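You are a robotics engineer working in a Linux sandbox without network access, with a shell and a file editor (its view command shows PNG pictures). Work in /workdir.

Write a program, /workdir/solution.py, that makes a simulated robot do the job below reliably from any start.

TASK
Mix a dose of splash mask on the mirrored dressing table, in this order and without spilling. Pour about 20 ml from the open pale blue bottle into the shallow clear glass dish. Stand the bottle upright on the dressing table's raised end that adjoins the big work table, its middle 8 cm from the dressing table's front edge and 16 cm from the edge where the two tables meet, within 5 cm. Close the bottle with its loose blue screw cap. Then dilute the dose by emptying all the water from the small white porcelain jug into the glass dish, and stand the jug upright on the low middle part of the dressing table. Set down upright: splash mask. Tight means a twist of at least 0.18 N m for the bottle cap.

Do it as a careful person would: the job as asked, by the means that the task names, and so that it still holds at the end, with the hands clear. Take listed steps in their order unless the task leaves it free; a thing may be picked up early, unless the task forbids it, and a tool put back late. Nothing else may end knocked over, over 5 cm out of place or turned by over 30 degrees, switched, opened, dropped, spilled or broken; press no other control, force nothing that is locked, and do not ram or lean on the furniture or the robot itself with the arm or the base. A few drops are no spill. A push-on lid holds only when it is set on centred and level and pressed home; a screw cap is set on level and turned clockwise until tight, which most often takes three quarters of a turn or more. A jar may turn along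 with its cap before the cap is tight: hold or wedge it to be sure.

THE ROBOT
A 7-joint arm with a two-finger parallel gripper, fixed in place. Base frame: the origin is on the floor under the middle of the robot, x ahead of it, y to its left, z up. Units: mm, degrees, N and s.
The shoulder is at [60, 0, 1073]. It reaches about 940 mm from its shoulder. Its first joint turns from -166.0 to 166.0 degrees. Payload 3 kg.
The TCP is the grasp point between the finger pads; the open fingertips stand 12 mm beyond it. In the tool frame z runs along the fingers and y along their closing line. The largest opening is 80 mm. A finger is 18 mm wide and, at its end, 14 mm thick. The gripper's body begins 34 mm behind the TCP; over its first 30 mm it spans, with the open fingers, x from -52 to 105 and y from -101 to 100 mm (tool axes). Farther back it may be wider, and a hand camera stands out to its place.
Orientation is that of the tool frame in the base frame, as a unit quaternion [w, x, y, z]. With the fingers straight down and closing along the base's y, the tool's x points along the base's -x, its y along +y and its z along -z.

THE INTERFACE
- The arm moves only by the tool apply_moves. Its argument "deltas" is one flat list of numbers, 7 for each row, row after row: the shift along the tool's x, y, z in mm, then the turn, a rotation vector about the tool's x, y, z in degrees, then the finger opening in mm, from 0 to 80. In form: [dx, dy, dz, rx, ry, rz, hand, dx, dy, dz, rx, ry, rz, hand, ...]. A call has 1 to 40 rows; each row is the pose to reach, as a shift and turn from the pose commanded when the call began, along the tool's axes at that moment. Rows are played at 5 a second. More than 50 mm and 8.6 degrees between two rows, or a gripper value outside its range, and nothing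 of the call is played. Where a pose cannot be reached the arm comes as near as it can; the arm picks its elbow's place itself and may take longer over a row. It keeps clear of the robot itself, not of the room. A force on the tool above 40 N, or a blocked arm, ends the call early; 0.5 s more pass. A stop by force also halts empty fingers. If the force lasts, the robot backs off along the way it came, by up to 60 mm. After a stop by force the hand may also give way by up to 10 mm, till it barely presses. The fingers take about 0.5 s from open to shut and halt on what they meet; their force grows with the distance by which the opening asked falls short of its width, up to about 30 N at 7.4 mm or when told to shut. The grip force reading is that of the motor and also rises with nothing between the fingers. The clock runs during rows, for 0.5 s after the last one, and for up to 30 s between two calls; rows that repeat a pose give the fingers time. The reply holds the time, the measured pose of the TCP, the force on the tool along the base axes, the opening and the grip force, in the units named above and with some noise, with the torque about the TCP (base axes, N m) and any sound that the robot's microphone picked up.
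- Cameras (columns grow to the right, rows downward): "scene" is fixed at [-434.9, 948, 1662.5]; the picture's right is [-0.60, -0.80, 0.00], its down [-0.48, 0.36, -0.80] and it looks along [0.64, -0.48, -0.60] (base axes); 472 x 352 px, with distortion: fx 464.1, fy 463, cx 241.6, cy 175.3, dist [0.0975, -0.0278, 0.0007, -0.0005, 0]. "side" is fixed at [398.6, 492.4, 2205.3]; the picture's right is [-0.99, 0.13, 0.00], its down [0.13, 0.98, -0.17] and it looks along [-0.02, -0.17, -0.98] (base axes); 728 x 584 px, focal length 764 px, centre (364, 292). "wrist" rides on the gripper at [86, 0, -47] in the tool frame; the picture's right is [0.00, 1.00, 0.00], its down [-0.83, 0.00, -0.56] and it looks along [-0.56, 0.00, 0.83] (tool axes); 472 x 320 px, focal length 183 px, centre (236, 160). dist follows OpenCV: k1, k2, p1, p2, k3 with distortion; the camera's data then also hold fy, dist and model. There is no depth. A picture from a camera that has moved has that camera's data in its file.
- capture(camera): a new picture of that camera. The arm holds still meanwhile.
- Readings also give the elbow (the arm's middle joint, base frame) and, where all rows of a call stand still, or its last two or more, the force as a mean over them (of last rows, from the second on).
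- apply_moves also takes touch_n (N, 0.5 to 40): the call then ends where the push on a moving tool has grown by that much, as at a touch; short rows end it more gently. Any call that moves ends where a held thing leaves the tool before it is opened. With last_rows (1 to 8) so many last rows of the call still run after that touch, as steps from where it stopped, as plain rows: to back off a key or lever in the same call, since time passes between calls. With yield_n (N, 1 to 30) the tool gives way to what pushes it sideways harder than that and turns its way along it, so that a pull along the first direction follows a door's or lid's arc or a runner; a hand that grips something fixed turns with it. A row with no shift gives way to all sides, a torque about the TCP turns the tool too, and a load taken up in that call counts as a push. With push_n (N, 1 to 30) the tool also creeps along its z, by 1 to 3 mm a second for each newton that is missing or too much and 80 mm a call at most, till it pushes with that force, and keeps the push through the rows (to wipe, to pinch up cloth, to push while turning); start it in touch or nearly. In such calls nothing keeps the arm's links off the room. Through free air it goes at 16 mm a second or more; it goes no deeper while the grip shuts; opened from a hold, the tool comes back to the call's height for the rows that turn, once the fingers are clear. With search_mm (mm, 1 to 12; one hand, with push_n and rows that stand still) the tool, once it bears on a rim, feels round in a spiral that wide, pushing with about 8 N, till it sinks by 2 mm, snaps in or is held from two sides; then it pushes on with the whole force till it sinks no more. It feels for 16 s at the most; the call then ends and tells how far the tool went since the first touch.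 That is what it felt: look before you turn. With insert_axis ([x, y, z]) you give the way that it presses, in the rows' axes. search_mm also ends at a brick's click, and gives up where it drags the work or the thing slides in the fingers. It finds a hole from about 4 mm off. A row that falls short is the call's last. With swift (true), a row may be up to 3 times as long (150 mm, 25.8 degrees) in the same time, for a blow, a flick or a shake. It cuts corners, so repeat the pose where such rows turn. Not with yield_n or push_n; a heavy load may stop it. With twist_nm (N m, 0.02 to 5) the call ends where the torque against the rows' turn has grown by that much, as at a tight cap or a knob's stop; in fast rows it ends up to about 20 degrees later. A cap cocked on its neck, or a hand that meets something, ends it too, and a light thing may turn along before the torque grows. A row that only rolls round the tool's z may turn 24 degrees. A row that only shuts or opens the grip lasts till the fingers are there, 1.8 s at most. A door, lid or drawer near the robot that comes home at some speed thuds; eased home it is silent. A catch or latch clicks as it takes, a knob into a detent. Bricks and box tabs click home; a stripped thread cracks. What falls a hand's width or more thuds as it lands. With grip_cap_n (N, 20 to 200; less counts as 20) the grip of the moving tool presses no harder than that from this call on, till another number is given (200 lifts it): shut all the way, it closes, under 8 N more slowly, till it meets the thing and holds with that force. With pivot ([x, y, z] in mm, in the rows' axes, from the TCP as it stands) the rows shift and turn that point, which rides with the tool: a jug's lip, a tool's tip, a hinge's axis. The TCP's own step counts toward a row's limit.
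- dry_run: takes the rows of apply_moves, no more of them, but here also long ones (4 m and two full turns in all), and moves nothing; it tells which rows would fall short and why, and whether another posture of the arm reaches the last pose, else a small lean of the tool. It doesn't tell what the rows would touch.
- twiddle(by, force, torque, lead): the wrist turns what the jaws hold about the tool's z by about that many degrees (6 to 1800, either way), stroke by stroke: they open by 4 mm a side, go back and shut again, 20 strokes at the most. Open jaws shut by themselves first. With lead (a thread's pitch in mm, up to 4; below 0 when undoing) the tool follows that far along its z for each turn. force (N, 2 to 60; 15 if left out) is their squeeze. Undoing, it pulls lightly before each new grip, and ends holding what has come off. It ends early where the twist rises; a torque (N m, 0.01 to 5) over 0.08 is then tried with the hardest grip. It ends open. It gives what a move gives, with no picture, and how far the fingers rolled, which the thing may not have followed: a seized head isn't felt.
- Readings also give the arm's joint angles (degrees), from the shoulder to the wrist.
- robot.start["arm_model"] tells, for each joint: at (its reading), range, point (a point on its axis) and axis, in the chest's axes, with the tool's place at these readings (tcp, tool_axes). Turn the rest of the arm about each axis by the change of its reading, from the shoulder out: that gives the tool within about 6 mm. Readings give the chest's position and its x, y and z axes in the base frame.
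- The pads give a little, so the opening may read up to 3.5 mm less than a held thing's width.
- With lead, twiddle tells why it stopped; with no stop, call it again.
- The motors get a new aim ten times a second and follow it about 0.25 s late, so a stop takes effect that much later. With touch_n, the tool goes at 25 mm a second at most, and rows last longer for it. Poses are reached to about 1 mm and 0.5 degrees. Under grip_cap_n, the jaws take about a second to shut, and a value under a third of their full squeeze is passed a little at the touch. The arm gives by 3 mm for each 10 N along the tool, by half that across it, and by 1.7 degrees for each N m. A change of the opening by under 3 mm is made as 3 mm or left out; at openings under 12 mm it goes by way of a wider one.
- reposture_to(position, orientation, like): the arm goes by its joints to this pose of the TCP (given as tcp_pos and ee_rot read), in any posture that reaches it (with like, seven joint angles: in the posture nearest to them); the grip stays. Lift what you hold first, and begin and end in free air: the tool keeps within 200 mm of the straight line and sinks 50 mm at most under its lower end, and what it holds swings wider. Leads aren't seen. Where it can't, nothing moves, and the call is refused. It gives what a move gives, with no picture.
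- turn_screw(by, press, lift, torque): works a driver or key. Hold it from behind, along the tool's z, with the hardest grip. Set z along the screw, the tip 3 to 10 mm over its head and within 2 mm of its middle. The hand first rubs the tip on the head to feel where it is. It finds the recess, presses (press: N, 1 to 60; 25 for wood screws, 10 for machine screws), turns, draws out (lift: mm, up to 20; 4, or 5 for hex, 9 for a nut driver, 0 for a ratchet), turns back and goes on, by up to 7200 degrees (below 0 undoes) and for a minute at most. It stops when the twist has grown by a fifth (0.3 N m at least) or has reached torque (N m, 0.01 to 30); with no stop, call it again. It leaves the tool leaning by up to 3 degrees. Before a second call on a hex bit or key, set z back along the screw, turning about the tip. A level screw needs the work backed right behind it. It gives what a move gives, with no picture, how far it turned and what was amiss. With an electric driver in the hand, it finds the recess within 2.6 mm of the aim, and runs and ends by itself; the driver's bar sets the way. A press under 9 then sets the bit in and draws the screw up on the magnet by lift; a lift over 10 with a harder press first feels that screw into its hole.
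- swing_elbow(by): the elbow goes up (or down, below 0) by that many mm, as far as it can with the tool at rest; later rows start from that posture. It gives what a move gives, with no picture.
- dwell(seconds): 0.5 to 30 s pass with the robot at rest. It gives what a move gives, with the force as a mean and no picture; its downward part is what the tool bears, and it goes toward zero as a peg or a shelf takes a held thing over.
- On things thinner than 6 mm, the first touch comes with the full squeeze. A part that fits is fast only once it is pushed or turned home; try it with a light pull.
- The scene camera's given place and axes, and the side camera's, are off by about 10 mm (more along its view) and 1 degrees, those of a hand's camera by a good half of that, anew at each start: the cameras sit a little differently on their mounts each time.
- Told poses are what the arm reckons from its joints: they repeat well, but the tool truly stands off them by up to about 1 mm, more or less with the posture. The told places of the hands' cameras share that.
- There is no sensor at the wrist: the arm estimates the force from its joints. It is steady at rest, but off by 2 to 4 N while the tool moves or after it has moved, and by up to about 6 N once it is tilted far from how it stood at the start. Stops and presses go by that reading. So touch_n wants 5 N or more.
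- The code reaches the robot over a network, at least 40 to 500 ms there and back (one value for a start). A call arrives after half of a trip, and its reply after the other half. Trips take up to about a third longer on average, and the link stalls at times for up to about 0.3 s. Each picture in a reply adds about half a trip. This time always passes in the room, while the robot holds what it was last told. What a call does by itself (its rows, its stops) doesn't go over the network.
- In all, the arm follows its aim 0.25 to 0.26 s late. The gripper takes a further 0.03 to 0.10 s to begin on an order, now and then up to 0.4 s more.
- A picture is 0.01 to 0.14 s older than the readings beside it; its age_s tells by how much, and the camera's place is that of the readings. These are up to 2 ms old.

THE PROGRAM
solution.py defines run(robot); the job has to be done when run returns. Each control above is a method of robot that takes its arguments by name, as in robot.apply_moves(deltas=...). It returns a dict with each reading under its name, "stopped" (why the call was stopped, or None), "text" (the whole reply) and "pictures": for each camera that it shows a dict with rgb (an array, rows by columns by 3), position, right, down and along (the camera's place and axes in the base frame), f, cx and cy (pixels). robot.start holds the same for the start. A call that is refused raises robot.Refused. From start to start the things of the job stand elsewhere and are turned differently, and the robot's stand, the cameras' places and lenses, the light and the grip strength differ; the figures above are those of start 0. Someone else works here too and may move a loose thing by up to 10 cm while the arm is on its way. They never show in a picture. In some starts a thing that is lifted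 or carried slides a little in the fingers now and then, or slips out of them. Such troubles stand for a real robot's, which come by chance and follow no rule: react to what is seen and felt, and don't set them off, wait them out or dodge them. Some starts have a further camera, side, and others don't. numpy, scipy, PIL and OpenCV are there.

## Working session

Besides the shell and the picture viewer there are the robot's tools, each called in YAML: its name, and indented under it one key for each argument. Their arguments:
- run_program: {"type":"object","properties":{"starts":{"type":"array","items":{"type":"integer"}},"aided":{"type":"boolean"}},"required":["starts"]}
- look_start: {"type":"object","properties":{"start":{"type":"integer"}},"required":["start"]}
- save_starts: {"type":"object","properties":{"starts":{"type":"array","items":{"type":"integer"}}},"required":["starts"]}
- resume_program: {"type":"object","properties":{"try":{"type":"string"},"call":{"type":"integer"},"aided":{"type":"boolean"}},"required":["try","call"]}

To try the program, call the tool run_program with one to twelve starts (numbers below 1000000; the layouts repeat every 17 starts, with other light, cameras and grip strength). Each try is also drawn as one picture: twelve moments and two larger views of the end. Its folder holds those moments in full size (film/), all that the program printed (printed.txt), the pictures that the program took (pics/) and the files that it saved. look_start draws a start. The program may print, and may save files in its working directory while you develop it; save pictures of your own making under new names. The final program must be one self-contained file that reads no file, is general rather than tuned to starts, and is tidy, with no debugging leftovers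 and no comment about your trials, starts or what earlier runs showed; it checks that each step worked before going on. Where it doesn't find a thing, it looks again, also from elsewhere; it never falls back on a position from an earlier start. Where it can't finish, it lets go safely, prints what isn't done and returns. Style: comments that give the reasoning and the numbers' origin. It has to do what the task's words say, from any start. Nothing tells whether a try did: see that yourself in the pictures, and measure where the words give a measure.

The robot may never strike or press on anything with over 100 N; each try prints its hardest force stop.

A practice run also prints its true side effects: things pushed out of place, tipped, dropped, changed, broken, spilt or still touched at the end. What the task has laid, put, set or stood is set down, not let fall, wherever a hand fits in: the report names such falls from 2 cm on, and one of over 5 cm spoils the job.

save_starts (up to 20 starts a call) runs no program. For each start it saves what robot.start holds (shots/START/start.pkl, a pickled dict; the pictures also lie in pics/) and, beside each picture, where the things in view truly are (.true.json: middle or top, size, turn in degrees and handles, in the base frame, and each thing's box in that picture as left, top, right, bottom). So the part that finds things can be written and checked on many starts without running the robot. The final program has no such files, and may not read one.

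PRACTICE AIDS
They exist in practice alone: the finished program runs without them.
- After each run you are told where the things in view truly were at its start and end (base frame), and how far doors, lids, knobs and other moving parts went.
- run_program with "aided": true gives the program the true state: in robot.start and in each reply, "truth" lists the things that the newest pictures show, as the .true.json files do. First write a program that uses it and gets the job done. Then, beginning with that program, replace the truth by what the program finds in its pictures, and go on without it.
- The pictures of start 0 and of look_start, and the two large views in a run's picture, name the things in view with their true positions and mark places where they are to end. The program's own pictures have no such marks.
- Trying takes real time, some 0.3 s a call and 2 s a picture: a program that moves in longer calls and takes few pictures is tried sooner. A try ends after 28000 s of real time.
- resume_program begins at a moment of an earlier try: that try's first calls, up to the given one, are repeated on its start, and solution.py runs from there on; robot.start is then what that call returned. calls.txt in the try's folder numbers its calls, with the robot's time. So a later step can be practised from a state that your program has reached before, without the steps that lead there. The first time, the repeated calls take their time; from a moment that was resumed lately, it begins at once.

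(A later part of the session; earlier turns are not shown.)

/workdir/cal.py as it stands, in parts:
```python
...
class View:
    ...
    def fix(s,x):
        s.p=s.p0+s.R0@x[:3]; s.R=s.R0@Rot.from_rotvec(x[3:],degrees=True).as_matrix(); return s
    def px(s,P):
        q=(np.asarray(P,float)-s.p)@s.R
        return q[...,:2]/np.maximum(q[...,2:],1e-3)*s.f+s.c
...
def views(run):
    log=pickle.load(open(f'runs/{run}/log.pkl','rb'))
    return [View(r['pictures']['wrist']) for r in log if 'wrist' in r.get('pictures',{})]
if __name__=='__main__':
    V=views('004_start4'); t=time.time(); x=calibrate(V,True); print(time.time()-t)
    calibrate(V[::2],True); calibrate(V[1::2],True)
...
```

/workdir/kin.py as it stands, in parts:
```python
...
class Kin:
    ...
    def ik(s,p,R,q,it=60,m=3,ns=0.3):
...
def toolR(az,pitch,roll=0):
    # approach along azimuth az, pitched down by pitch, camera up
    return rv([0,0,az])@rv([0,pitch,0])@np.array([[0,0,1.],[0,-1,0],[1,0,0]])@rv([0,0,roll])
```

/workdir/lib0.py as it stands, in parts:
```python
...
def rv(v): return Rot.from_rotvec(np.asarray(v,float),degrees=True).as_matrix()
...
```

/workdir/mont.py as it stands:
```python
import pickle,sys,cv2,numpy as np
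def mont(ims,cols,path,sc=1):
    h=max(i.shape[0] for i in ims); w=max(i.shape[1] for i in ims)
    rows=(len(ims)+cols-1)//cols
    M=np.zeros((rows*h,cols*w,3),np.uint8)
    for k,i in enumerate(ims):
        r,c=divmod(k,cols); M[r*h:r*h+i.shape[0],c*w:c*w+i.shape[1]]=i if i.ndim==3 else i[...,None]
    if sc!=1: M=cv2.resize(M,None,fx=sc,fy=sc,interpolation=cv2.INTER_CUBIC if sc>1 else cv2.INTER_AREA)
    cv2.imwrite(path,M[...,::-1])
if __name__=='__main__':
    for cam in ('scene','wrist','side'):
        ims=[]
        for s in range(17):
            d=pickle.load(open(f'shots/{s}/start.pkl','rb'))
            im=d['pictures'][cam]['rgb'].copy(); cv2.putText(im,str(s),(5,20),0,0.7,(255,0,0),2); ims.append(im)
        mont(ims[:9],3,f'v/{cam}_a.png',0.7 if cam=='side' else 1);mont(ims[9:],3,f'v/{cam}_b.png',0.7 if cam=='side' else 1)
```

View /workdir/v/a.png

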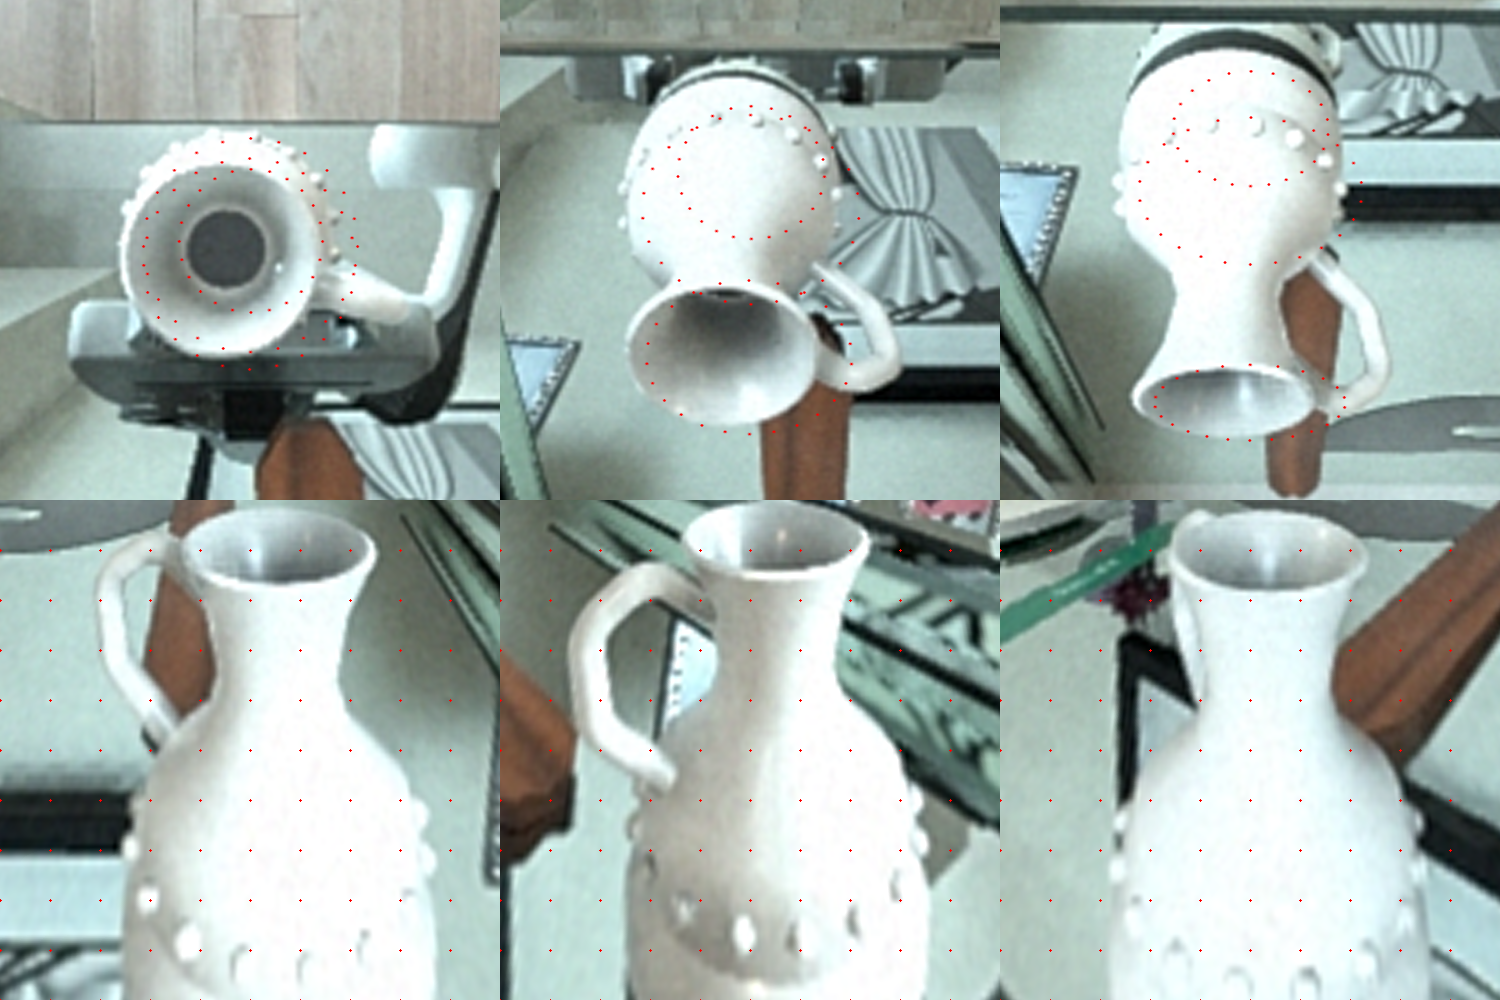

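```bash
cd /workdir; cat > ortho.py <<'E'
from cal import *
from mont import mont
X=np.array([0.34,1.04,-1.63,0.76,0.23,0.03])
V=[v.fix(X) for v in views('004_start4')]
def ortho(v,z,y0,y1,k=1.3):
    Y,Xl=np.meshgrid(np.arange(y0,y1,1/k),np.arange(-220,260,1/k))
    P=np.dstack([760-Xl,-130-Y,np.full(Y.shape,z)]); u=v.px(P).astype(np.float32)
    im=cv2.remap(v.rgb,u[...,0],u[...,1],cv2.INTER_CUBIC)
    for y in range(y0,y1,50):
        for x in range(-200,260,50): cv2.circle(im,(int((y-y0)*k),int((x+220)*k)),2,(255,0,0) if x and y else (255,255,0),-1)
        cv2.putText(im,str(y),(int((y-y0)*k)-12,12),0,0.4,(255,0,0))
    return im
mont([np.hstack([ortho(V[2],800,-700,-200),ortho(V[3],800,-700,-200)[:,:0],ortho(V[0],800,0,650)]),np.hstack([ortho(V[2],754,-400,100),ortho(V[0],754,-200,450)])],1,'v/a.png')
E
python3 ortho.py
```

```text
(no output)
```

View /workdir/v/a.png

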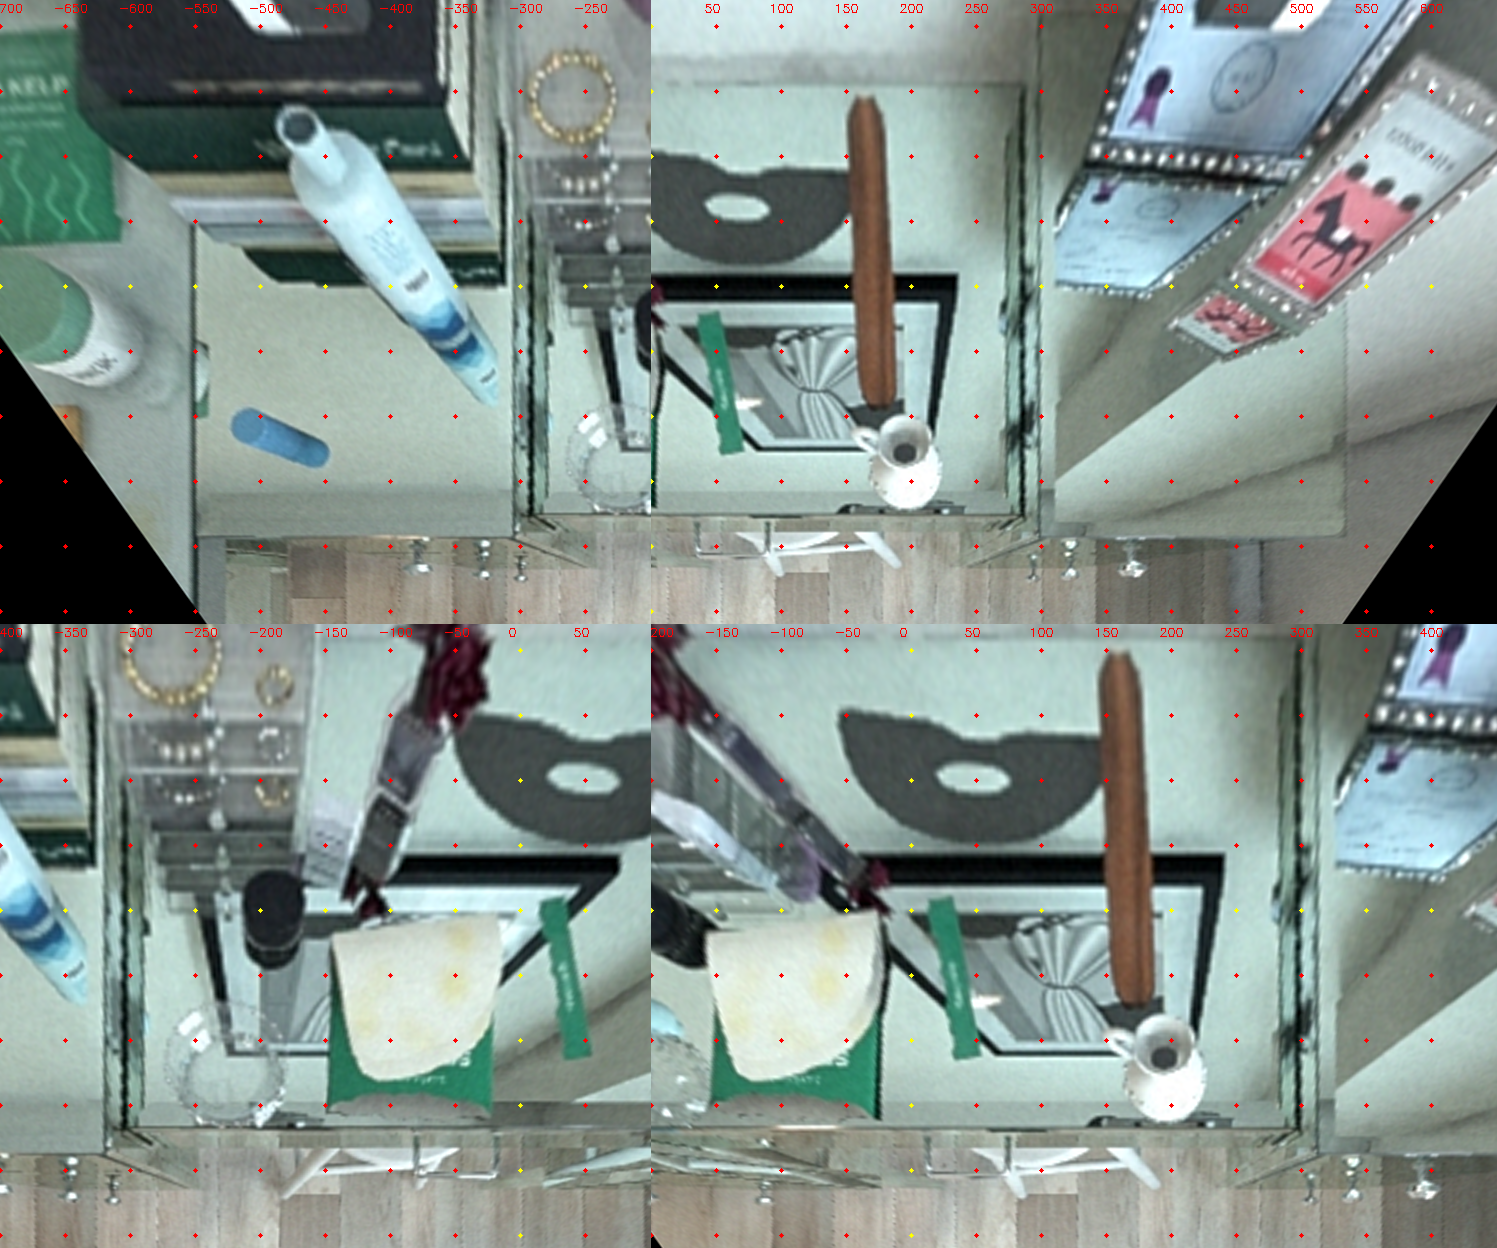

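```bash
cd /workdir; cat > t2.py <<'E'
from kin import *
st=pickle.load(open('shots/4/start.pkl','rb')); K=Kin(st)
def path(poses,q):
    out=[]
    for p,R in poses:
        q,e=K.ik(p,R,q,it=12,ns=0.1); out.append((q,e))
    Q=np.array([o[0] for o in out]); return Q,max(o[1] for o in out)
for S in ((600,-130),(750,-40),(620,-180),(750,-140)):
  def W(x,y,z): return np.array([60+S[0]-x,S[1]-y,z])
  for al in (-40,-55,-70,-85):
    for psi in (0,):
      R=toolR(al,10); f=rv([0,0,al+psi])@[1,0,0]; side=rv([0,0,al+psi])@[0,1,0]
      lip=R.T@(rv([0,0,al])@[35,0,0]+f*19+[0,0,22])
      P=[]
      for t in range(0,156,5):
        Q=rv(side*t)@R; P.append((W(110,-230,np.interp(t,[0,60,90],[900,850,815]))-Q@lip,Q))
      q,e=K.ik(*P[0],[30,30,0,120,-100,70,-20])
      Q,e=path(P,q)
      m=np.minimum(Q-K.lo,K.hi-Q).min(0)
      print(S,al,psi,'err %.1f'%e,'marg',m.astype(int),'j6min',int(Q[:,5].min()),Q[0].astype(int),Q[-1].astype(int))
E
python3 t2.py
```

```text
(600, -130) -40 0 err 0.0 marg [126  45 153  27  66  56  56] j6min 23 [ 37  19   1 143 -97  78 -16] [ -14   53   10   81   29  110 -150]
(600, -130) -55 0 err 0.0 marg [127  51 147  32  82  61  61] j6min 28 [ 36  25   4 132 -81  84 -21] [ -24   47   16   95   35   97 -146]
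(600, -130) -70 0 err 0.0 marg [127  57 141  35  95  64  62] j6min 31 [ 36  32   4 120 -68  92 -24] [ -33   41   22  109   43   84 -146]
(600, -130) -85 0 err 0.0 marg [122  59 134  36 106  62  59] j6min 29 [ 35  39   3 106 -57 100 -27] [ -41   36   28  121   54   72 -149]
(750, -40) -40 0 err 647.2 marg [127   3 110   3  67  15  81] j6min 38 [ 36  37   0 111 -96  74 -31] [  25   96   53    9    4  163 -117]
(750, -40) -55 0 err 0.1 marg [126  10 119  23  81  68  88] j6min 46 [ 37  45   1  97 -82  84 -37] [ -15   88   44   29   17  110 -117]
(750, -40) -70 0 err 0.0 marg [126  24 112  68  93  80  90] j6min 47 [ 37  55   1  78 -70  96 -42] [ -35   74   51   74   18   78 -118]
(750, -40) -85 0 err 0.0 marg [114  25 103  42 102  67  92] j6min 40 [ 38  72  -1  48 -61 111 -51] [ -49   73   60   95   18   54 -116]
(620, -180) -40 0 err 0.0 marg [129  39 153  27  59  53  54] j6min 20 [  34   18   -2  145 -104   74  -14] [ -17   59   10   70   27  116 -150]
(620, -180) -55 0 err 0.0 marg [130  47 148  32  76  60  61] j6min 27 [ 33  24   0 135 -87  80 -20] [ -26   51   15   86   33  103 -146]
(620, -180) -70 0 err 0.0 marg [128  53 142  36  90  64  64] j6min 31 [ 32  30   1 123 -73  87 -24] [ -35   45   21  101   39   89 -144]
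(620, -180) -85 0 err 0.0 marg [119  58 136  38 102  64  62] j6min 31 [ 31  37   1 109 -61  96 -27] [ -44   40   27  114   49   77 -146]
(750, -140) -40 0 err 549.8 marg [131   3 120   3  59  12  72] j6min 29 [  32   31   -5  121 -104   68  -25] [   1   96   41    9    6  158 -124]
(750, -140) -55 0 err 30.4 marg [132   3 112   3  75  52  82] j6min 40 [ 31  38  -2 110 -88  77 -32] [ -14   96   51    9    7  126 -117]
(750, -140) -70 0 err 0.0 marg [125  26 120  61  89  78  86] j6min 45 [ 31  46   0  95 -74  88 -37] [ -37   72   43   67   21   90 -122]
(750, -140) -85 0 err 0.0 marg [112  31 112  68 100  75  86] j6min 42 [ 31  57  -1  75 -63 100 -43] [ -51   67   51   89   24   67 -122]
```

```bash
cd /workdir && ls && cat lib0.py && cat kin.py && cat cal.py && cat lib1.py && cat build.sh
```

```text
build.sh
cal.py
e1.py
e2.py
e3.py
e4.py
e5.py
e6.py
e7.py
e8.py
e9.py
kin.py
lib0.py
lib1.py
mont.py
ortho.py
ov.py
pics
runs
shots
solution.py
start0
t1.py
t2.py
tab.py
v
import numpy as np, pickle, cv2, time
from scipy.spatial.transform import Rotation as Rot
def quatR(q): return Rot.from_quat([q[1],q[2],q[3],q[0]]).as_matrix()
def Rquat(R):
    q=Rot.from_matrix(R).as_quat(); return [float(q[3]),float(q[0]),float(q[1]),float(q[2])]
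def rv(v): return Rot.from_rotvec(np.asarray(v,float),degrees=True).as_matrix()
class Arm:
    def __init__(s,robot):
        s.robot=robot; s.last=robot.start; s.p=np.array(s.last['tcp_pos']); s.R=quatR(s.last['ee_rot']); s.hand=80.; s.log=[]
    def rec(s,r):
        s.last=r; s.log.append(r); return r
    def sync(s):
        s.p=np.array(s.last['tcp_pos']); s.R=quatR(s.last['ee_rot'])
    def rows(s,poses,hand=None,**kw):
        if hand is not None: s.hand=hand
        for i in range(0,len(poses),40):
            d=[]
            for p,R in poses[i:i+40]:
                d+=list(s.R.T@(p-s.p))+list(Rot.from_matrix(s.R.T@R).as_rotvec(degrees=True))+[s.hand]
            r=s.rec(s.robot.apply_moves(deltas=[float(x) for x in d],**kw))
            s.p,s.R=p,R
            if r['stopped']: print('STOP',r['stopped']); s.sync(); break
        return r
    def line(s,p,R,mm=40,deg=8,p0=None,R0=None):
        p0=s.p if p0 is None else p0; R0=s.R if R0 is None else R0
        w=Rot.from_matrix(R0.T@R).as_rotvec(degrees=True)
        n=int(max(1,np.ceil(np.linalg.norm(p-p0)/mm),np.ceil(np.linalg.norm(w)/deg)))
        return [(p0+(p-p0)*k/n,R0@rv(w*k/n)) for k in range(1,n+1)]
    def go(s,p,R=None,hand=None,mm=40,deg=8,**kw):
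        R=s.R if R is None else R
        r=s.rows(s.line(np.asarray(p,float),R,mm,deg),hand,**kw)
        e=np.linalg.norm(np.array(r['tcp_pos'])-p)
        if e>3: print('short',round(e,1),r['joint angles'])
        return r
    def cap(s,c='wrist'):
        return s.rec(s.robot.capture(camera=c))
def truth(r):
    return {t['name']:t for t in r.get('truth',[])}
import numpy as np
from lib0 import *
def axrot(a,t):
    c,s=np.cos(t),np.sin(t); x,y,z=a; C=1-c
    return np.array([[c+x*x*C,x*y*C-z*s,x*z*C+y*s],[y*x*C+z*s,c+y*y*C,y*z*C-x*s],[z*x*C-y*s,z*y*C+x*s,c+z*z*C]])
def rotvec(R):
    v=0.5*np.array([R[2,1]-R[1,2],R[0,2]-R[2,0],R[1,0]-R[0,1]]); s=np.linalg.norm(v); c=(np.trace(R)-1)/2
    if s<1e-6 and c>0: return v
    if s<1e-3 and c<0: return Rot.from_matrix(R).as_rotvec()
    return v*np.arctan2(s,c)/s
class Kin:
    def __init__(s,st):
        m=st['arm_model']; c=np.array(st['chest position'])
        s.q0=np.array(m['at']); s.lo,s.hi=np.array(m['range']).T
        s.pt=np.array(m['point'])+c; s.ax=np.array(m['axis']); s.ax/=np.linalg.norm(s.ax,axis=1)[:,None]
        s.tcp=np.array(m['tcp'])+c; s.tR=np.array(m['tool_axes']).T
    def fk(s,q):
        R=np.eye(3); t=np.zeros(3); P=[];A=[]
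        for i in range(7):
            P.append(R@s.pt[i]+t); A.append(R@s.ax[i])
            Q=axrot(s.ax[i],np.radians(q[i]-s.q0[i])); t=t+R@(s.pt[i]-Q@s.pt[i]); R=R@Q
        return R@s.tcp+t,R@s.tR,np.array(P),np.array(A)
    def ik(s,p,R,q,it=60,m=3,ns=0.3):
        q=np.array(q,float); mid=(s.lo+s.hi)/2; half=(s.hi-s.lo)/2
        for k in range(it):
            t,Q,P,A=s.fk(q); e=np.r_[(p-t)/300,rotvec(R@Q.T)]
            n=np.linalg.norm(e)
            if n<1e-3 and k>it*0.5*(ns>0): break
            J=np.vstack([np.cross(A,t-P).T/300,A.T])
            Ji=J.T@np.linalg.inv(J@J.T+1e-3*np.eye(6))
            dq=Ji@(e*min(1,0.4/max(n,1e-9)))
            u=(q-mid)/half
            if k<it-8: dq+=(np.eye(7)-Ji@J)@(-ns*u**7)
            q=np.clip(q+np.degrees(dq),s.lo+m,s.hi-m)
        t,Q,_,_=s.fk(q)
        return q,np.linalg.norm(p-t)+5*np.degrees(np.linalg.norm(rotvec(R@Q.T)))
    def margin(s,q): return np.minimum(q-s.lo,s.hi-q).min()
def toolR(az,pitch,roll=0):
    # approach along azimuth az, pitched down by pitch, camera up
    return rv([0,0,az])@rv([0,pitch,0])@np.array([[0,0,1.],[0,-1,0],[1,0,0]])@rv([0,0,roll])
import numpy as np,cv2,pickle,time
from scipy.optimize import least_squares
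from scipy.spatial.transform import Rotation as Rot
class View:
    def __init__(s,pic):
        s.rgb=pic['rgb']; s.f=pic['f']; s.c=np.array([pic['cx'],pic['cy']])-0.5
        M=np.array([pic['right'],pic['down'],pic['along']]).T; u,_,v=np.linalg.svd(M)
        s.R0=u@v; s.p0=np.array(pic['position'],float); s.fix(np.zeros(6))
    def fix(s,x):
        s.p=s.p0+s.R0@x[:3]; s.R=s.R0@Rot.from_rotvec(x[3:],degrees=True).as_matrix(); return s
    def px(s,P):
        q=(np.asarray(P,float)-s.p)@s.R
        return q[...,:2]/np.maximum(q[...,2:],1e-3)*s.f+s.c
    def ray(s,uv):
        uv=np.asarray(uv,float); d=np.concatenate([(uv-s.c)/s.f,np.ones(uv.shape[:-1]+(1,))],-1)@s.R.T
        return d/np.linalg.norm(d,axis=-1,keepdims=True)
    def onz(s,uv,z):
        d=s.ray(uv); return s.p+d*((z-s.p[2])/d[...,2:])
def feats(v):
    g=cv2.cvtColor(v.rgb,cv2.COLOR_RGB2GRAY); m=np.full(g.shape,255,np.uint8); m[215:]=0; m[215:,175:297]=255
    k,d=cv2.SIFT_create(contrastThreshold=0.02,enable_precise_upscale=True).detectAndCompute(g,m)
    d=np.sqrt(d/d.sum(1,keepdims=True))
    return np.array([x.pt for x in k]),d
def calibrate(V,verbose=False):
    F=[feats(v) for v in V]; pairs=[]
    def epi(a,b,ua,ub):
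        ra,rb=a.ray(ua),b.ray(ub); t=b.p-a.p; t/=np.linalg.norm(t)
        na,nb=np.cross(t,ra),np.cross(t,rb)
        return a.f*(na*rb).sum(1)/np.sqrt((na**2).sum(1)+(nb**2).sum(1)+1e-6)
    for i in range(len(V)):
        for j in range(i):
            if np.linalg.norm(V[i].p-V[j].p)<30: continue
            m=[a for a,b in cv2.BFMatcher().knnMatch(F[i][1],F[j][1],k=2) if a.distance<0.75*b.distance]
            if len(m)<8: continue
            ua=F[i][0][[a.queryIdx for a in m]]; ub=F[j][0][[a.trainIdx for a in m]]
            ok=np.abs(epi(V[i],V[j],ua,ub))<10
            if ok.sum()>=8: pairs.append((V[i],V[j],ua[ok],ub[ok]))
    def res(x):
        for v in V: v.fix(x)
        return np.concatenate([epi(*p) for p in pairs]+[x/[5,5,5,.5,.5,.5]*0.5])
    x=np.zeros(6)
    for sc in (3,1,0.4): r=least_squares(res,x,loss='cauchy',f_scale=sc); x=r.x
    e=res(x)
    if verbose: print(len(pairs),len(e),'med',np.median(abs(e)).round(3),'x',x.round(2),'sd',(0.3*np.sqrt(np.diag(np.linalg.inv(r.jac.T@r.jac)))).round(2))
    return x
def views(run):
    log=pickle.load(open(f'runs/{run}/log.pkl','rb'))
    return [View(r['pictures']['wrist']) for r in log if 'wrist' in r.get('pictures',{})]
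if __name__=='__main__':
    V=views('004_start4'); t=time.time(); x=calibrate(V,True); print(time.time()-t)
    calibrate(V[::2],True); calibrate(V[1::2],True)
    calibrate(V+views('005_start4')[:3]+views('008_start4')[:8],True)
def brief(r): return ' '.join(f"{k}={r[k]}" for k in ('clock','tcp_pos','force','ft_torque','opening','grasp_force','joint angles') if k in r)+' '+str(r['stopped'])
#!/bin/bash
# usage: build.sh files...
cat "$@" | grep -vE '^from (lib0|kin|lib1) import' > solution.py
```

```bash
cd /workdir && ls runs && ls runs/005_start4 && cat tab.py && cat mont.py && cat ov.py && cat ortho.py && ls shots/4 shots/4/pics && cat shots/4/pics/*wrist*.true.json | head -120
```

```text
003_start4
004_start4
005_start4
006_start4
007_start4
008_start4
009_start4
010_start4
011_start4
012_start4
013_start4
014_start4
015_start4
calls.txt
film
film.png
log.pkl
pics
printed.txt
solution.py
import json,glob,pickle,sys,os
import numpy as np
for s in sorted(int(x) for x in os.listdir('shots')):
    T={}
    for f in glob.glob(f'shots/{s}/pics/*.true.json'):
        for t in json.load(open(f))['things']: T[t['name']]=t
    d=pickle.load(open(f'shots/{s}/start.pkl','rb'))
    print('START',s,list(d['pictures']),d['tcp_pos'],d['chest position'],[ (p['rgb'].shape,round(p['f'])) for p in d['pictures'].values()], d['pictures']['scene']['position'])
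    top=T['dressing table top']; o=np.array(top['top']); a=np.radians(top['yaw'])
    R=np.array([[np.cos(a),np.sin(a)],[-np.sin(a),np.cos(a)]])
    for n,t in T.items():
        c=np.array(t.get('centre',t.get('top',t.get('pivot'))))
        if n in ('jar lid','floss case lid','gold beaded ring','flower stopper') and s>0: continue
        print('    %-28s'%n,c,'loc',np.round(R@(c-o)[:2]),t.get('size'),t.get('yaw'),t.get('foot_top_z'))
import pickle,sys,cv2,numpy as np
def mont(ims,cols,path,sc=1):
    h=max(i.shape[0] for i in ims); w=max(i.shape[1] for i in ims)
    rows=(len(ims)+cols-1)//cols
    M=np.zeros((rows*h,cols*w,3),np.uint8)
    for k,i in enumerate(ims):
        r,c=divmod(k,cols); M[r*h:r*h+i.shape[0],c*w:c*w+i.shape[1]]=i if i.ndim==3 else i[...,None]
    if sc!=1: M=cv2.resize(M,None,fx=sc,fy=sc,interpolation=cv2.INTER_CUBIC if sc>1 else cv2.INTER_AREA)
    cv2.imwrite(path,M[...,::-1])
if __name__=='__main__':
    for cam in ('scene','wrist','side'):
        ims=[]
        for s in range(17):
            d=pickle.load(open(f'shots/{s}/start.pkl','rb'))
            im=d['pictures'][cam]['rgb'].copy(); cv2.putText(im,str(s),(5,20),0,0.7,(255,0,0),2); ims.append(im)
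        mont(ims[:9],3,f'v/{cam}_a.png',0.7 if cam=='side' else 1);mont(ims[9:],3,f'v/{cam}_b.png',0.7 if cam=='side' else 1)
from cal import *
from mont import mont
def crop(v,P,rad,sc,draw):
    c=v.px(P); r=rad*v.f/((np.asarray(P)-v.p)@v.R[:,2]); k=sc/(2*r)
    A=np.array([[k,0,sc/2-k*c[0]],[0,k,sc/2-k*c[1]]]); im=cv2.warpAffine(v.rgb,A,(sc,sc),flags=cv2.INTER_CUBIC)
    for pts,col in draw:
        u=v.px(pts)*k+A[:,2]
        for p in u: cv2.circle(im,(int(p[0]*16),int(p[1]*16)),12,col,-1,cv2.LINE_AA,4)
    return im
def ring(c,z,r,n=40):
    a=np.linspace(0,2*np.pi,n,endpoint=False); return np.c_[c[0]+r*np.cos(a),c[1]+r*np.sin(a),np.full(n,z)]
def frontal(v,c,z0,z1,w,k=5,az=None):
    # picture laid on the upright plane through the axis
    d=np.array(c)-v.p[:2]; d/=np.linalg.norm(d); s=np.array([d[1],-d[0]]) if az is None else np.array([np.cos(np.radians(az)),np.sin(np.radians(az))])
    U,Z=np.meshgrid(np.arange(-w,w,1/k),np.arange(z1,z0,-1/k))
    P=np.dstack([c[0]+U*s[0],c[1]+U*s[1],Z]); u=v.px(P).astype(np.float32)
    im=cv2.remap(v.rgb,u[...,0],u[...,1],cv2.INTER_CUBIC)
    for x in range(-w,w,10):
        for z in range(0,z1-z0,10): cv2.circle(im,((x+w)*k,(z1-z0-z)*k),1,(255,0,0),-1)
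    return im
if __name__=='__main__':
    X=np.array([0.34,1.04,-1.63,0.76,0.23,0.03])
    V=[v.fix(X) for v in views('004_start4')]
    j=(629,-320)
    prof=[(0,22),(5,23),(25,29),(40,24),(50,16),(60,12),(70,14),(82,20)]
    D=[(ring(j,754+z,r,24),(255,0,0)) for z,r in (prof[-1],prof[2],prof[0])]
    ims=[crop(v,[*j,795],62,500,D) for v in (V[8],V[9],V[10])]+[frontal(v,j,744,844,50) for v in (V[10],V[11],V[12])]
    mont(ims,3,'v/a.png')
from cal import *
from mont import mont
X=np.array([0.34,1.04,-1.63,0.76,0.23,0.03])
V=[v.fix(X) for v in views('004_start4')]
def ortho(v,z,y0,y1,k=1.3):
    Y,Xl=np.meshgrid(np.arange(y0,y1,1/k),np.arange(-220,260,1/k))
    P=np.dstack([760-Xl,-130-Y,np.full(Y.shape,z)]); u=v.px(P).astype(np.float32)
    im=cv2.remap(v.rgb,u[...,0],u[...,1],cv2.INTER_CUBIC)
    for y in range(y0,y1,50):
        for x in range(-200,260,50): cv2.circle(im,(int((y-y0)*k),int((x+220)*k)),2,(255,0,0) if x and y else (255,255,0),-1)
        cv2.putText(im,str(y),(int((y-y0)*k)-12,12),0,0.4,(255,0,0))
    return im
mont([np.hstack([ortho(V[2],800,-700,-200),ortho(V[3],800,-700,-200)[:,:0],ortho(V[0],800,0,650)]),np.hstack([ortho(V[2],754,-400,100),ortho(V[0],754,-200,450)])],1,'v/a.png')
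shots/4:
pics
start.pkl

shots/4/pics:
000_scene.json
000_scene.png
000_scene.true.json
000_side.json
000_side.png
000_side.true.json
000_wrist.json
000_wrist.png
000_wrist.true.json
{"time_s": 0.0, "things": [{"name": "splash mask bottle", "centre": [735.0, 230.0, 867.0], "size": [44.0, 44.0, 134.0], "yaw": -150.0, "tilt": 0, "foot_top_z": [800.0, 934.0], "box": [172, 208, 200, 268]}, {"name": "crystal dish", "centre": [632.0, 94.0, 770.0], "size": [88.0, 86.0, 31.0], "yaw": -158.0, "tilt": 0, "foot_top_z": [754.0, 785.0], "box": [111, 163, 151, 193]}, {"name": "dressing table book end", "top": [650.0, 300.0, 800.0], "size": [140.0, 220.0], "yaw": 180.0}, {"name": "small porcelain jug", "centre": [629.0, -320.0, 795.0], "size": [71.0, 60.0, 82.0], "yaw": -108.0, "tilt": 0, "foot_top_z": [754.0, 836.0]}, {"name": "dressing table top", "top": [760.0, -130.0, 754.0], "size": [320.0, 560.0], "yaw": 180.0}, {"name": "bottle cap", "centre": [640.0, 350.0, 815.0], "size": [25.0, 25.0, 30.0], "yaw": 180.0, "tilt": 0, "foot_top_z": [800.0, 830.0], "box": [232, 182, 243, 199]}, {"name": "bamboo stirrer", "centre": [591.0, 510.0, 803.0], "size": [151.0, 20.0, 6.0], "yaw": 3.0, "tilt": 0, "foot_top_z": [800.0, 806.0], "box": [301, 139, 319, 195]}, {"name": "mask brush", "centre": [580.0, 565.0, 804.0], "size": [164.0, 22.0, 9.0], "yaw": -4.0, "tilt": 0, "foot_top_z": [800.0, 809.0], "box": [320, 132, 355, 195]}, {"name": "jar lid", "centre": [715.0, 490.0, 839.0], "size": [68.0, 68.0, 14.0], "yaw": -90.0, "tilt": 0, "foot_top_z": [832.0, 846.0], "box": [281, 209, 311, 232]}, {"name": "clay mask jar", "centre": [715.0, 490.0, 821.0], "size": [68.0, 68.0, 43.0], "yaw": -90.0, "tilt": 0, "foot_top_z": [800.0, 843.0], "box": [278, 199, 308, 220]}, {"name": "jar lid", "centre": [766.0,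 268.0, 829.0], "size": [36.0, 36.0, 12.0], "yaw": -90.0, "tilt": 0, "foot_top_z": [822.0, 835.0], "box": [199, 224, 213, 236]}, {"name": "small glass jar", "centre": [766.0, 268.0, 816.0], "size": [36.0, 36.0, 32.0], "yaw": -90.0, "tilt": 0, "foot_top_z": [800.0, 832.0], "box": [200, 217, 214, 227]}]}
```

```bash
cd /workdir && cat e1.py e2.py e3.py && echo ------- && cat e9.py && echo ---- && cat t2.py
```

```text
def run(robot):
    a=Arm(robot); T=truth(robot.start)
    print(list(T)); print([m for m in dir(robot) if not m.startswith('_')])
    top=T['dressing table top']; o=np.array(top['top']); o[2]=0; TR=rv([0,0,top['yaw']])
    def W(x,y,z): return o+TR@np.array([x,y,z])
    def look(target,dist,az,el):
        # camera at target + dist*(dir); az 0 = from the front
        d=TR@np.array([np.cos(np.radians(az))*np.cos(np.radians(el)),np.sin(np.radians(az))*np.cos(np.radians(el)),np.sin(np.radians(el))])
        R=TR@rv([0,0,az])@np.diag([1,-1,-1])@rv([0,-(90-el)+34,0])
        p=np.array(target)+dist*d-R@np.array([86,0,-47])
        r=a.go(p,R); print(r['text'],list(r['pictures']))
        r=a.cap(); return r
    for y in (200,0,-200,-400):
        a.go(W(150,y,1080),TR@np.diag([1,-1,-1])); r=a.cap(); print(r['text'])
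    b=T['splash mask bottle']['centre']; j=T['small porcelain jug']['centre']; d=T['crystal dish']['centre']
    look(W(120,-480,815),170,0,60)
    look(b,210,0,50)
    a.go(a.p+[0,0,80])
    look(d,200,0,70)
    look(d,150,0,56)
    a.go(a.p+[0,0,100])
    look(j,170,0,85)
    look(j,160,0,56)
    look(j,160,0,35)
    look(j,160,-40,35)
    look(j,160,40,35)
    pickle.dump(a.log,open('log.pkl','wb'))
def brief(r): return ' '.join(f"{k}={r[k]}" for k in ('clock','tcp_pos','force','ft_torque','opening','grasp_force','joint angles') if k in r)+' '+str(r['stopped'])
def run(robot):
    a=Arm(robot); T=truth(robot.start); K=Kin(robot.start)
    top=T['dressing table top']; o=np.array(top['top']); o[2]=0; TR=rv([0,0,top['yaw']]); az0=top['yaw']+180
    az0=(az0+180)%360-180
    def W(x,y,z): return o+TR@np.array([x,y,z])
    b=np.array(T['splash mask bottle']['centre']); d=np.array(T['crystal dish']['centre'])
    az=az0-22; R=toolR(az,10); f=rv([0,0,az])@[1,0,0]
    g=np.array([b[0],b[1],880.])
    p=g-f*90+[0,0,160]
    q,e=K.ik(p,R,[az0+40,40,-20,105,-110,45,-26]); print(q,e)
    r=a.rec(robot.reposture_to(position=list(p),orientation=Rquat(R),like=list(q))); print(r['text']); a.p,a.R=p,R
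    a.cap('scene'); a.cap('side'); a.cap()
    print(brief(a.go(g-f*90))); a.cap()
    print(brief(a.go(g,mm=20))); a.cap()
    print(brief(a.rows([(a.p,a.R)]*5,hand=0))); a.cap()
    print(brief(a.rec(robot.dwell(seconds=2))))
    print(brief(a.go(g+[0,0,60],mm=15))); a.cap()
    print(brief(a.rec(robot.dwell(seconds=2))))
    lip=R.T@(np.array([0,0,54.])+f*9)
    side=rv([0,0,az])@[0,1,0]
    def pose(t,h):
        Q=rv(side*t)@R
        return np.array([d[0],d[1],h])-f*8-Q@lip,Q
    print(brief(a.go(*pose(0,994),mm=20)))
    for t,h in ((20,960),(40,900),(50,870),(55,860)):
        print(t,brief(a.go(*pose(t,h),mm=15,deg=3)))
    for t in range(58,92,2):
        h=np.interp(t,[55,70,90],[860,830,820])
        a.go(*pose(t,h),deg=1); a.cap()
        print(t,brief(a.rec(robot.dwell(seconds=1.5)))); r=a.cap(); print(truth(r).get('crystal dish'),truth(r).get('splash mask bottle'))
    a.cap('scene'); a.cap('side')
    for t,h in ((70,835),(55,860),(40,900),(0,994)):
        print(t,brief(a.go(*pose(t,h),mm=15,deg=5)))
    a.cap()
    pickle.dump(a.log,open('log.pkl','wb'))
def run(robot):
    print(robot.start.keys())
    a=Arm.__new__(Arm); a.robot=robot; a.log=[]; a.hand=0; a.last=robot.dwell(seconds=0.5); a.sync()
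    d=np.array([632,94,770.])
    az=-55; R=toolR(az,10); f=rv([0,0,az])@[1,0,0]
    lip=R.T@(np.array([0,0,54.])+f*9)
    side=rv([0,0,az])@[0,1,0]
    def pose(t,h,off=(0,0,0)):
        Q=rv(side*t)@R
        return np.array([d[0],d[1],h])+off-f*8-Q@lip,Q
    off=np.array([0,-290,0.])
    a.go(*pose(0,994,off),mm=20)
    for t,h in ((20,960),(40,900),(55,860),(80,830),(88,830)):
        a.go(*pose(t,h,off),mm=25,deg=5)
    a.go(*pose(93,830,off),deg=1); a.rec(robot.dwell(seconds=5)); a.cap()
    a.go(*pose(70,840,off),deg=3);a.cap()
    pickle.dump(a.log,open('log.pkl','wb'))
-------
def run(robot):
    a=Arm.__new__(Arm); a.robot=robot; a.log=[]; a.hand=80; a.last=robot.dwell(seconds=0.5); a.sync()
    K=Kin(robot.start)
    def down(az): return rv([0,0,az])@np.diag([-1.,1,-1])
    def st(tag):
        r=a.cap(); t=truth(r); b,c=t['splash mask bottle'],t['bottle cap']; print(tag,b['centre'],b['yaw'],c['centre'],c['yaw'],'rel',(c['yaw']-b['yaw'])%360,b['tilt']); return c['centre']
    def b2(r): return f"{r['tcp_pos']} F{r['force']} T{r['ft_torque']} q7 {r['joint angles'][6]} {str(r['stopped'])[:40]}"
    def press(F):
        r=a.rows([(a.p,a.R)]*2)
        for k in range(10):
            f=r['force'][2]
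            if f>F-0.7: break
            r=a.rows([(a.p-[0,0,min(8,0.5*(F-f))],a.R)]*3)
        print('pressed',b2(r))
    c=[650,260]
    a.go(a.p+[0,0,180],hand=50)
    p=np.array([650,260,1030.]); R=down(100); q,e=K.ik(p,R,[20,20,0,110,0,50,-80])
    a.rec(robot.reposture_to(position=list(p),orientation=Rquat(R),like=list(q))); a.p,a.R=p,R
    a.go([c[0],c[1],940]); a.rows([(a.p,a.R)],hand=0); st('held')
    a.go([c[0],c[1],944])
    r=a.rec(robot.turn_screw(by=40,press=50,lift=0,torque=1.0)); print(r['text']); a.sync(); st('ts')
    a.rows([(a.p,a.R)],hand=50)
    a.go(a.p+[0,0,60]); st('end')
    pickle.dump(a.log,open('log.pkl','wb'))
----
from kin import *
st=pickle.load(open('shots/4/start.pkl','rb')); K=Kin(st)
def path(poses,q):
    out=[]
    for p,R in poses:
        q,e=K.ik(p,R,q,it=12,ns=0.1); out.append((q,e))
    Q=np.array([o[0] for o in out]); return Q,max(o[1] for o in out)
for S in ((600,-130),(750,-40),(620,-180),(750,-140)):
  def W(x,y,z): return np.array([60+S[0]-x,S[1]-y,z])
  for al in (-40,-55,-70,-85):
    for psi in (0,):
      R=toolR(al,10); f=rv([0,0,al+psi])@[1,0,0]; side=rv([0,0,al+psi])@[0,1,0]
      lip=R.T@(rv([0,0,al])@[35,0,0]+f*19+[0,0,22])
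      P=[]
      for t in range(0,156,5):
        Q=rv(side*t)@R; P.append((W(110,-230,np.interp(t,[0,60,90],[900,850,815]))-Q@lip,Q))
      q,e=K.ik(*P[0],[30,30,0,120,-100,70,-20])
      Q,e=path(P,q)
      m=np.minimum(Q-K.lo,K.hi-Q).min(0)
      print(S,al,psi,'err %.1f'%e,'marg',m.astype(int),'j6min',int(Q[:,5].min()),Q[0].astype(int),Q[-1].astype(int))
```

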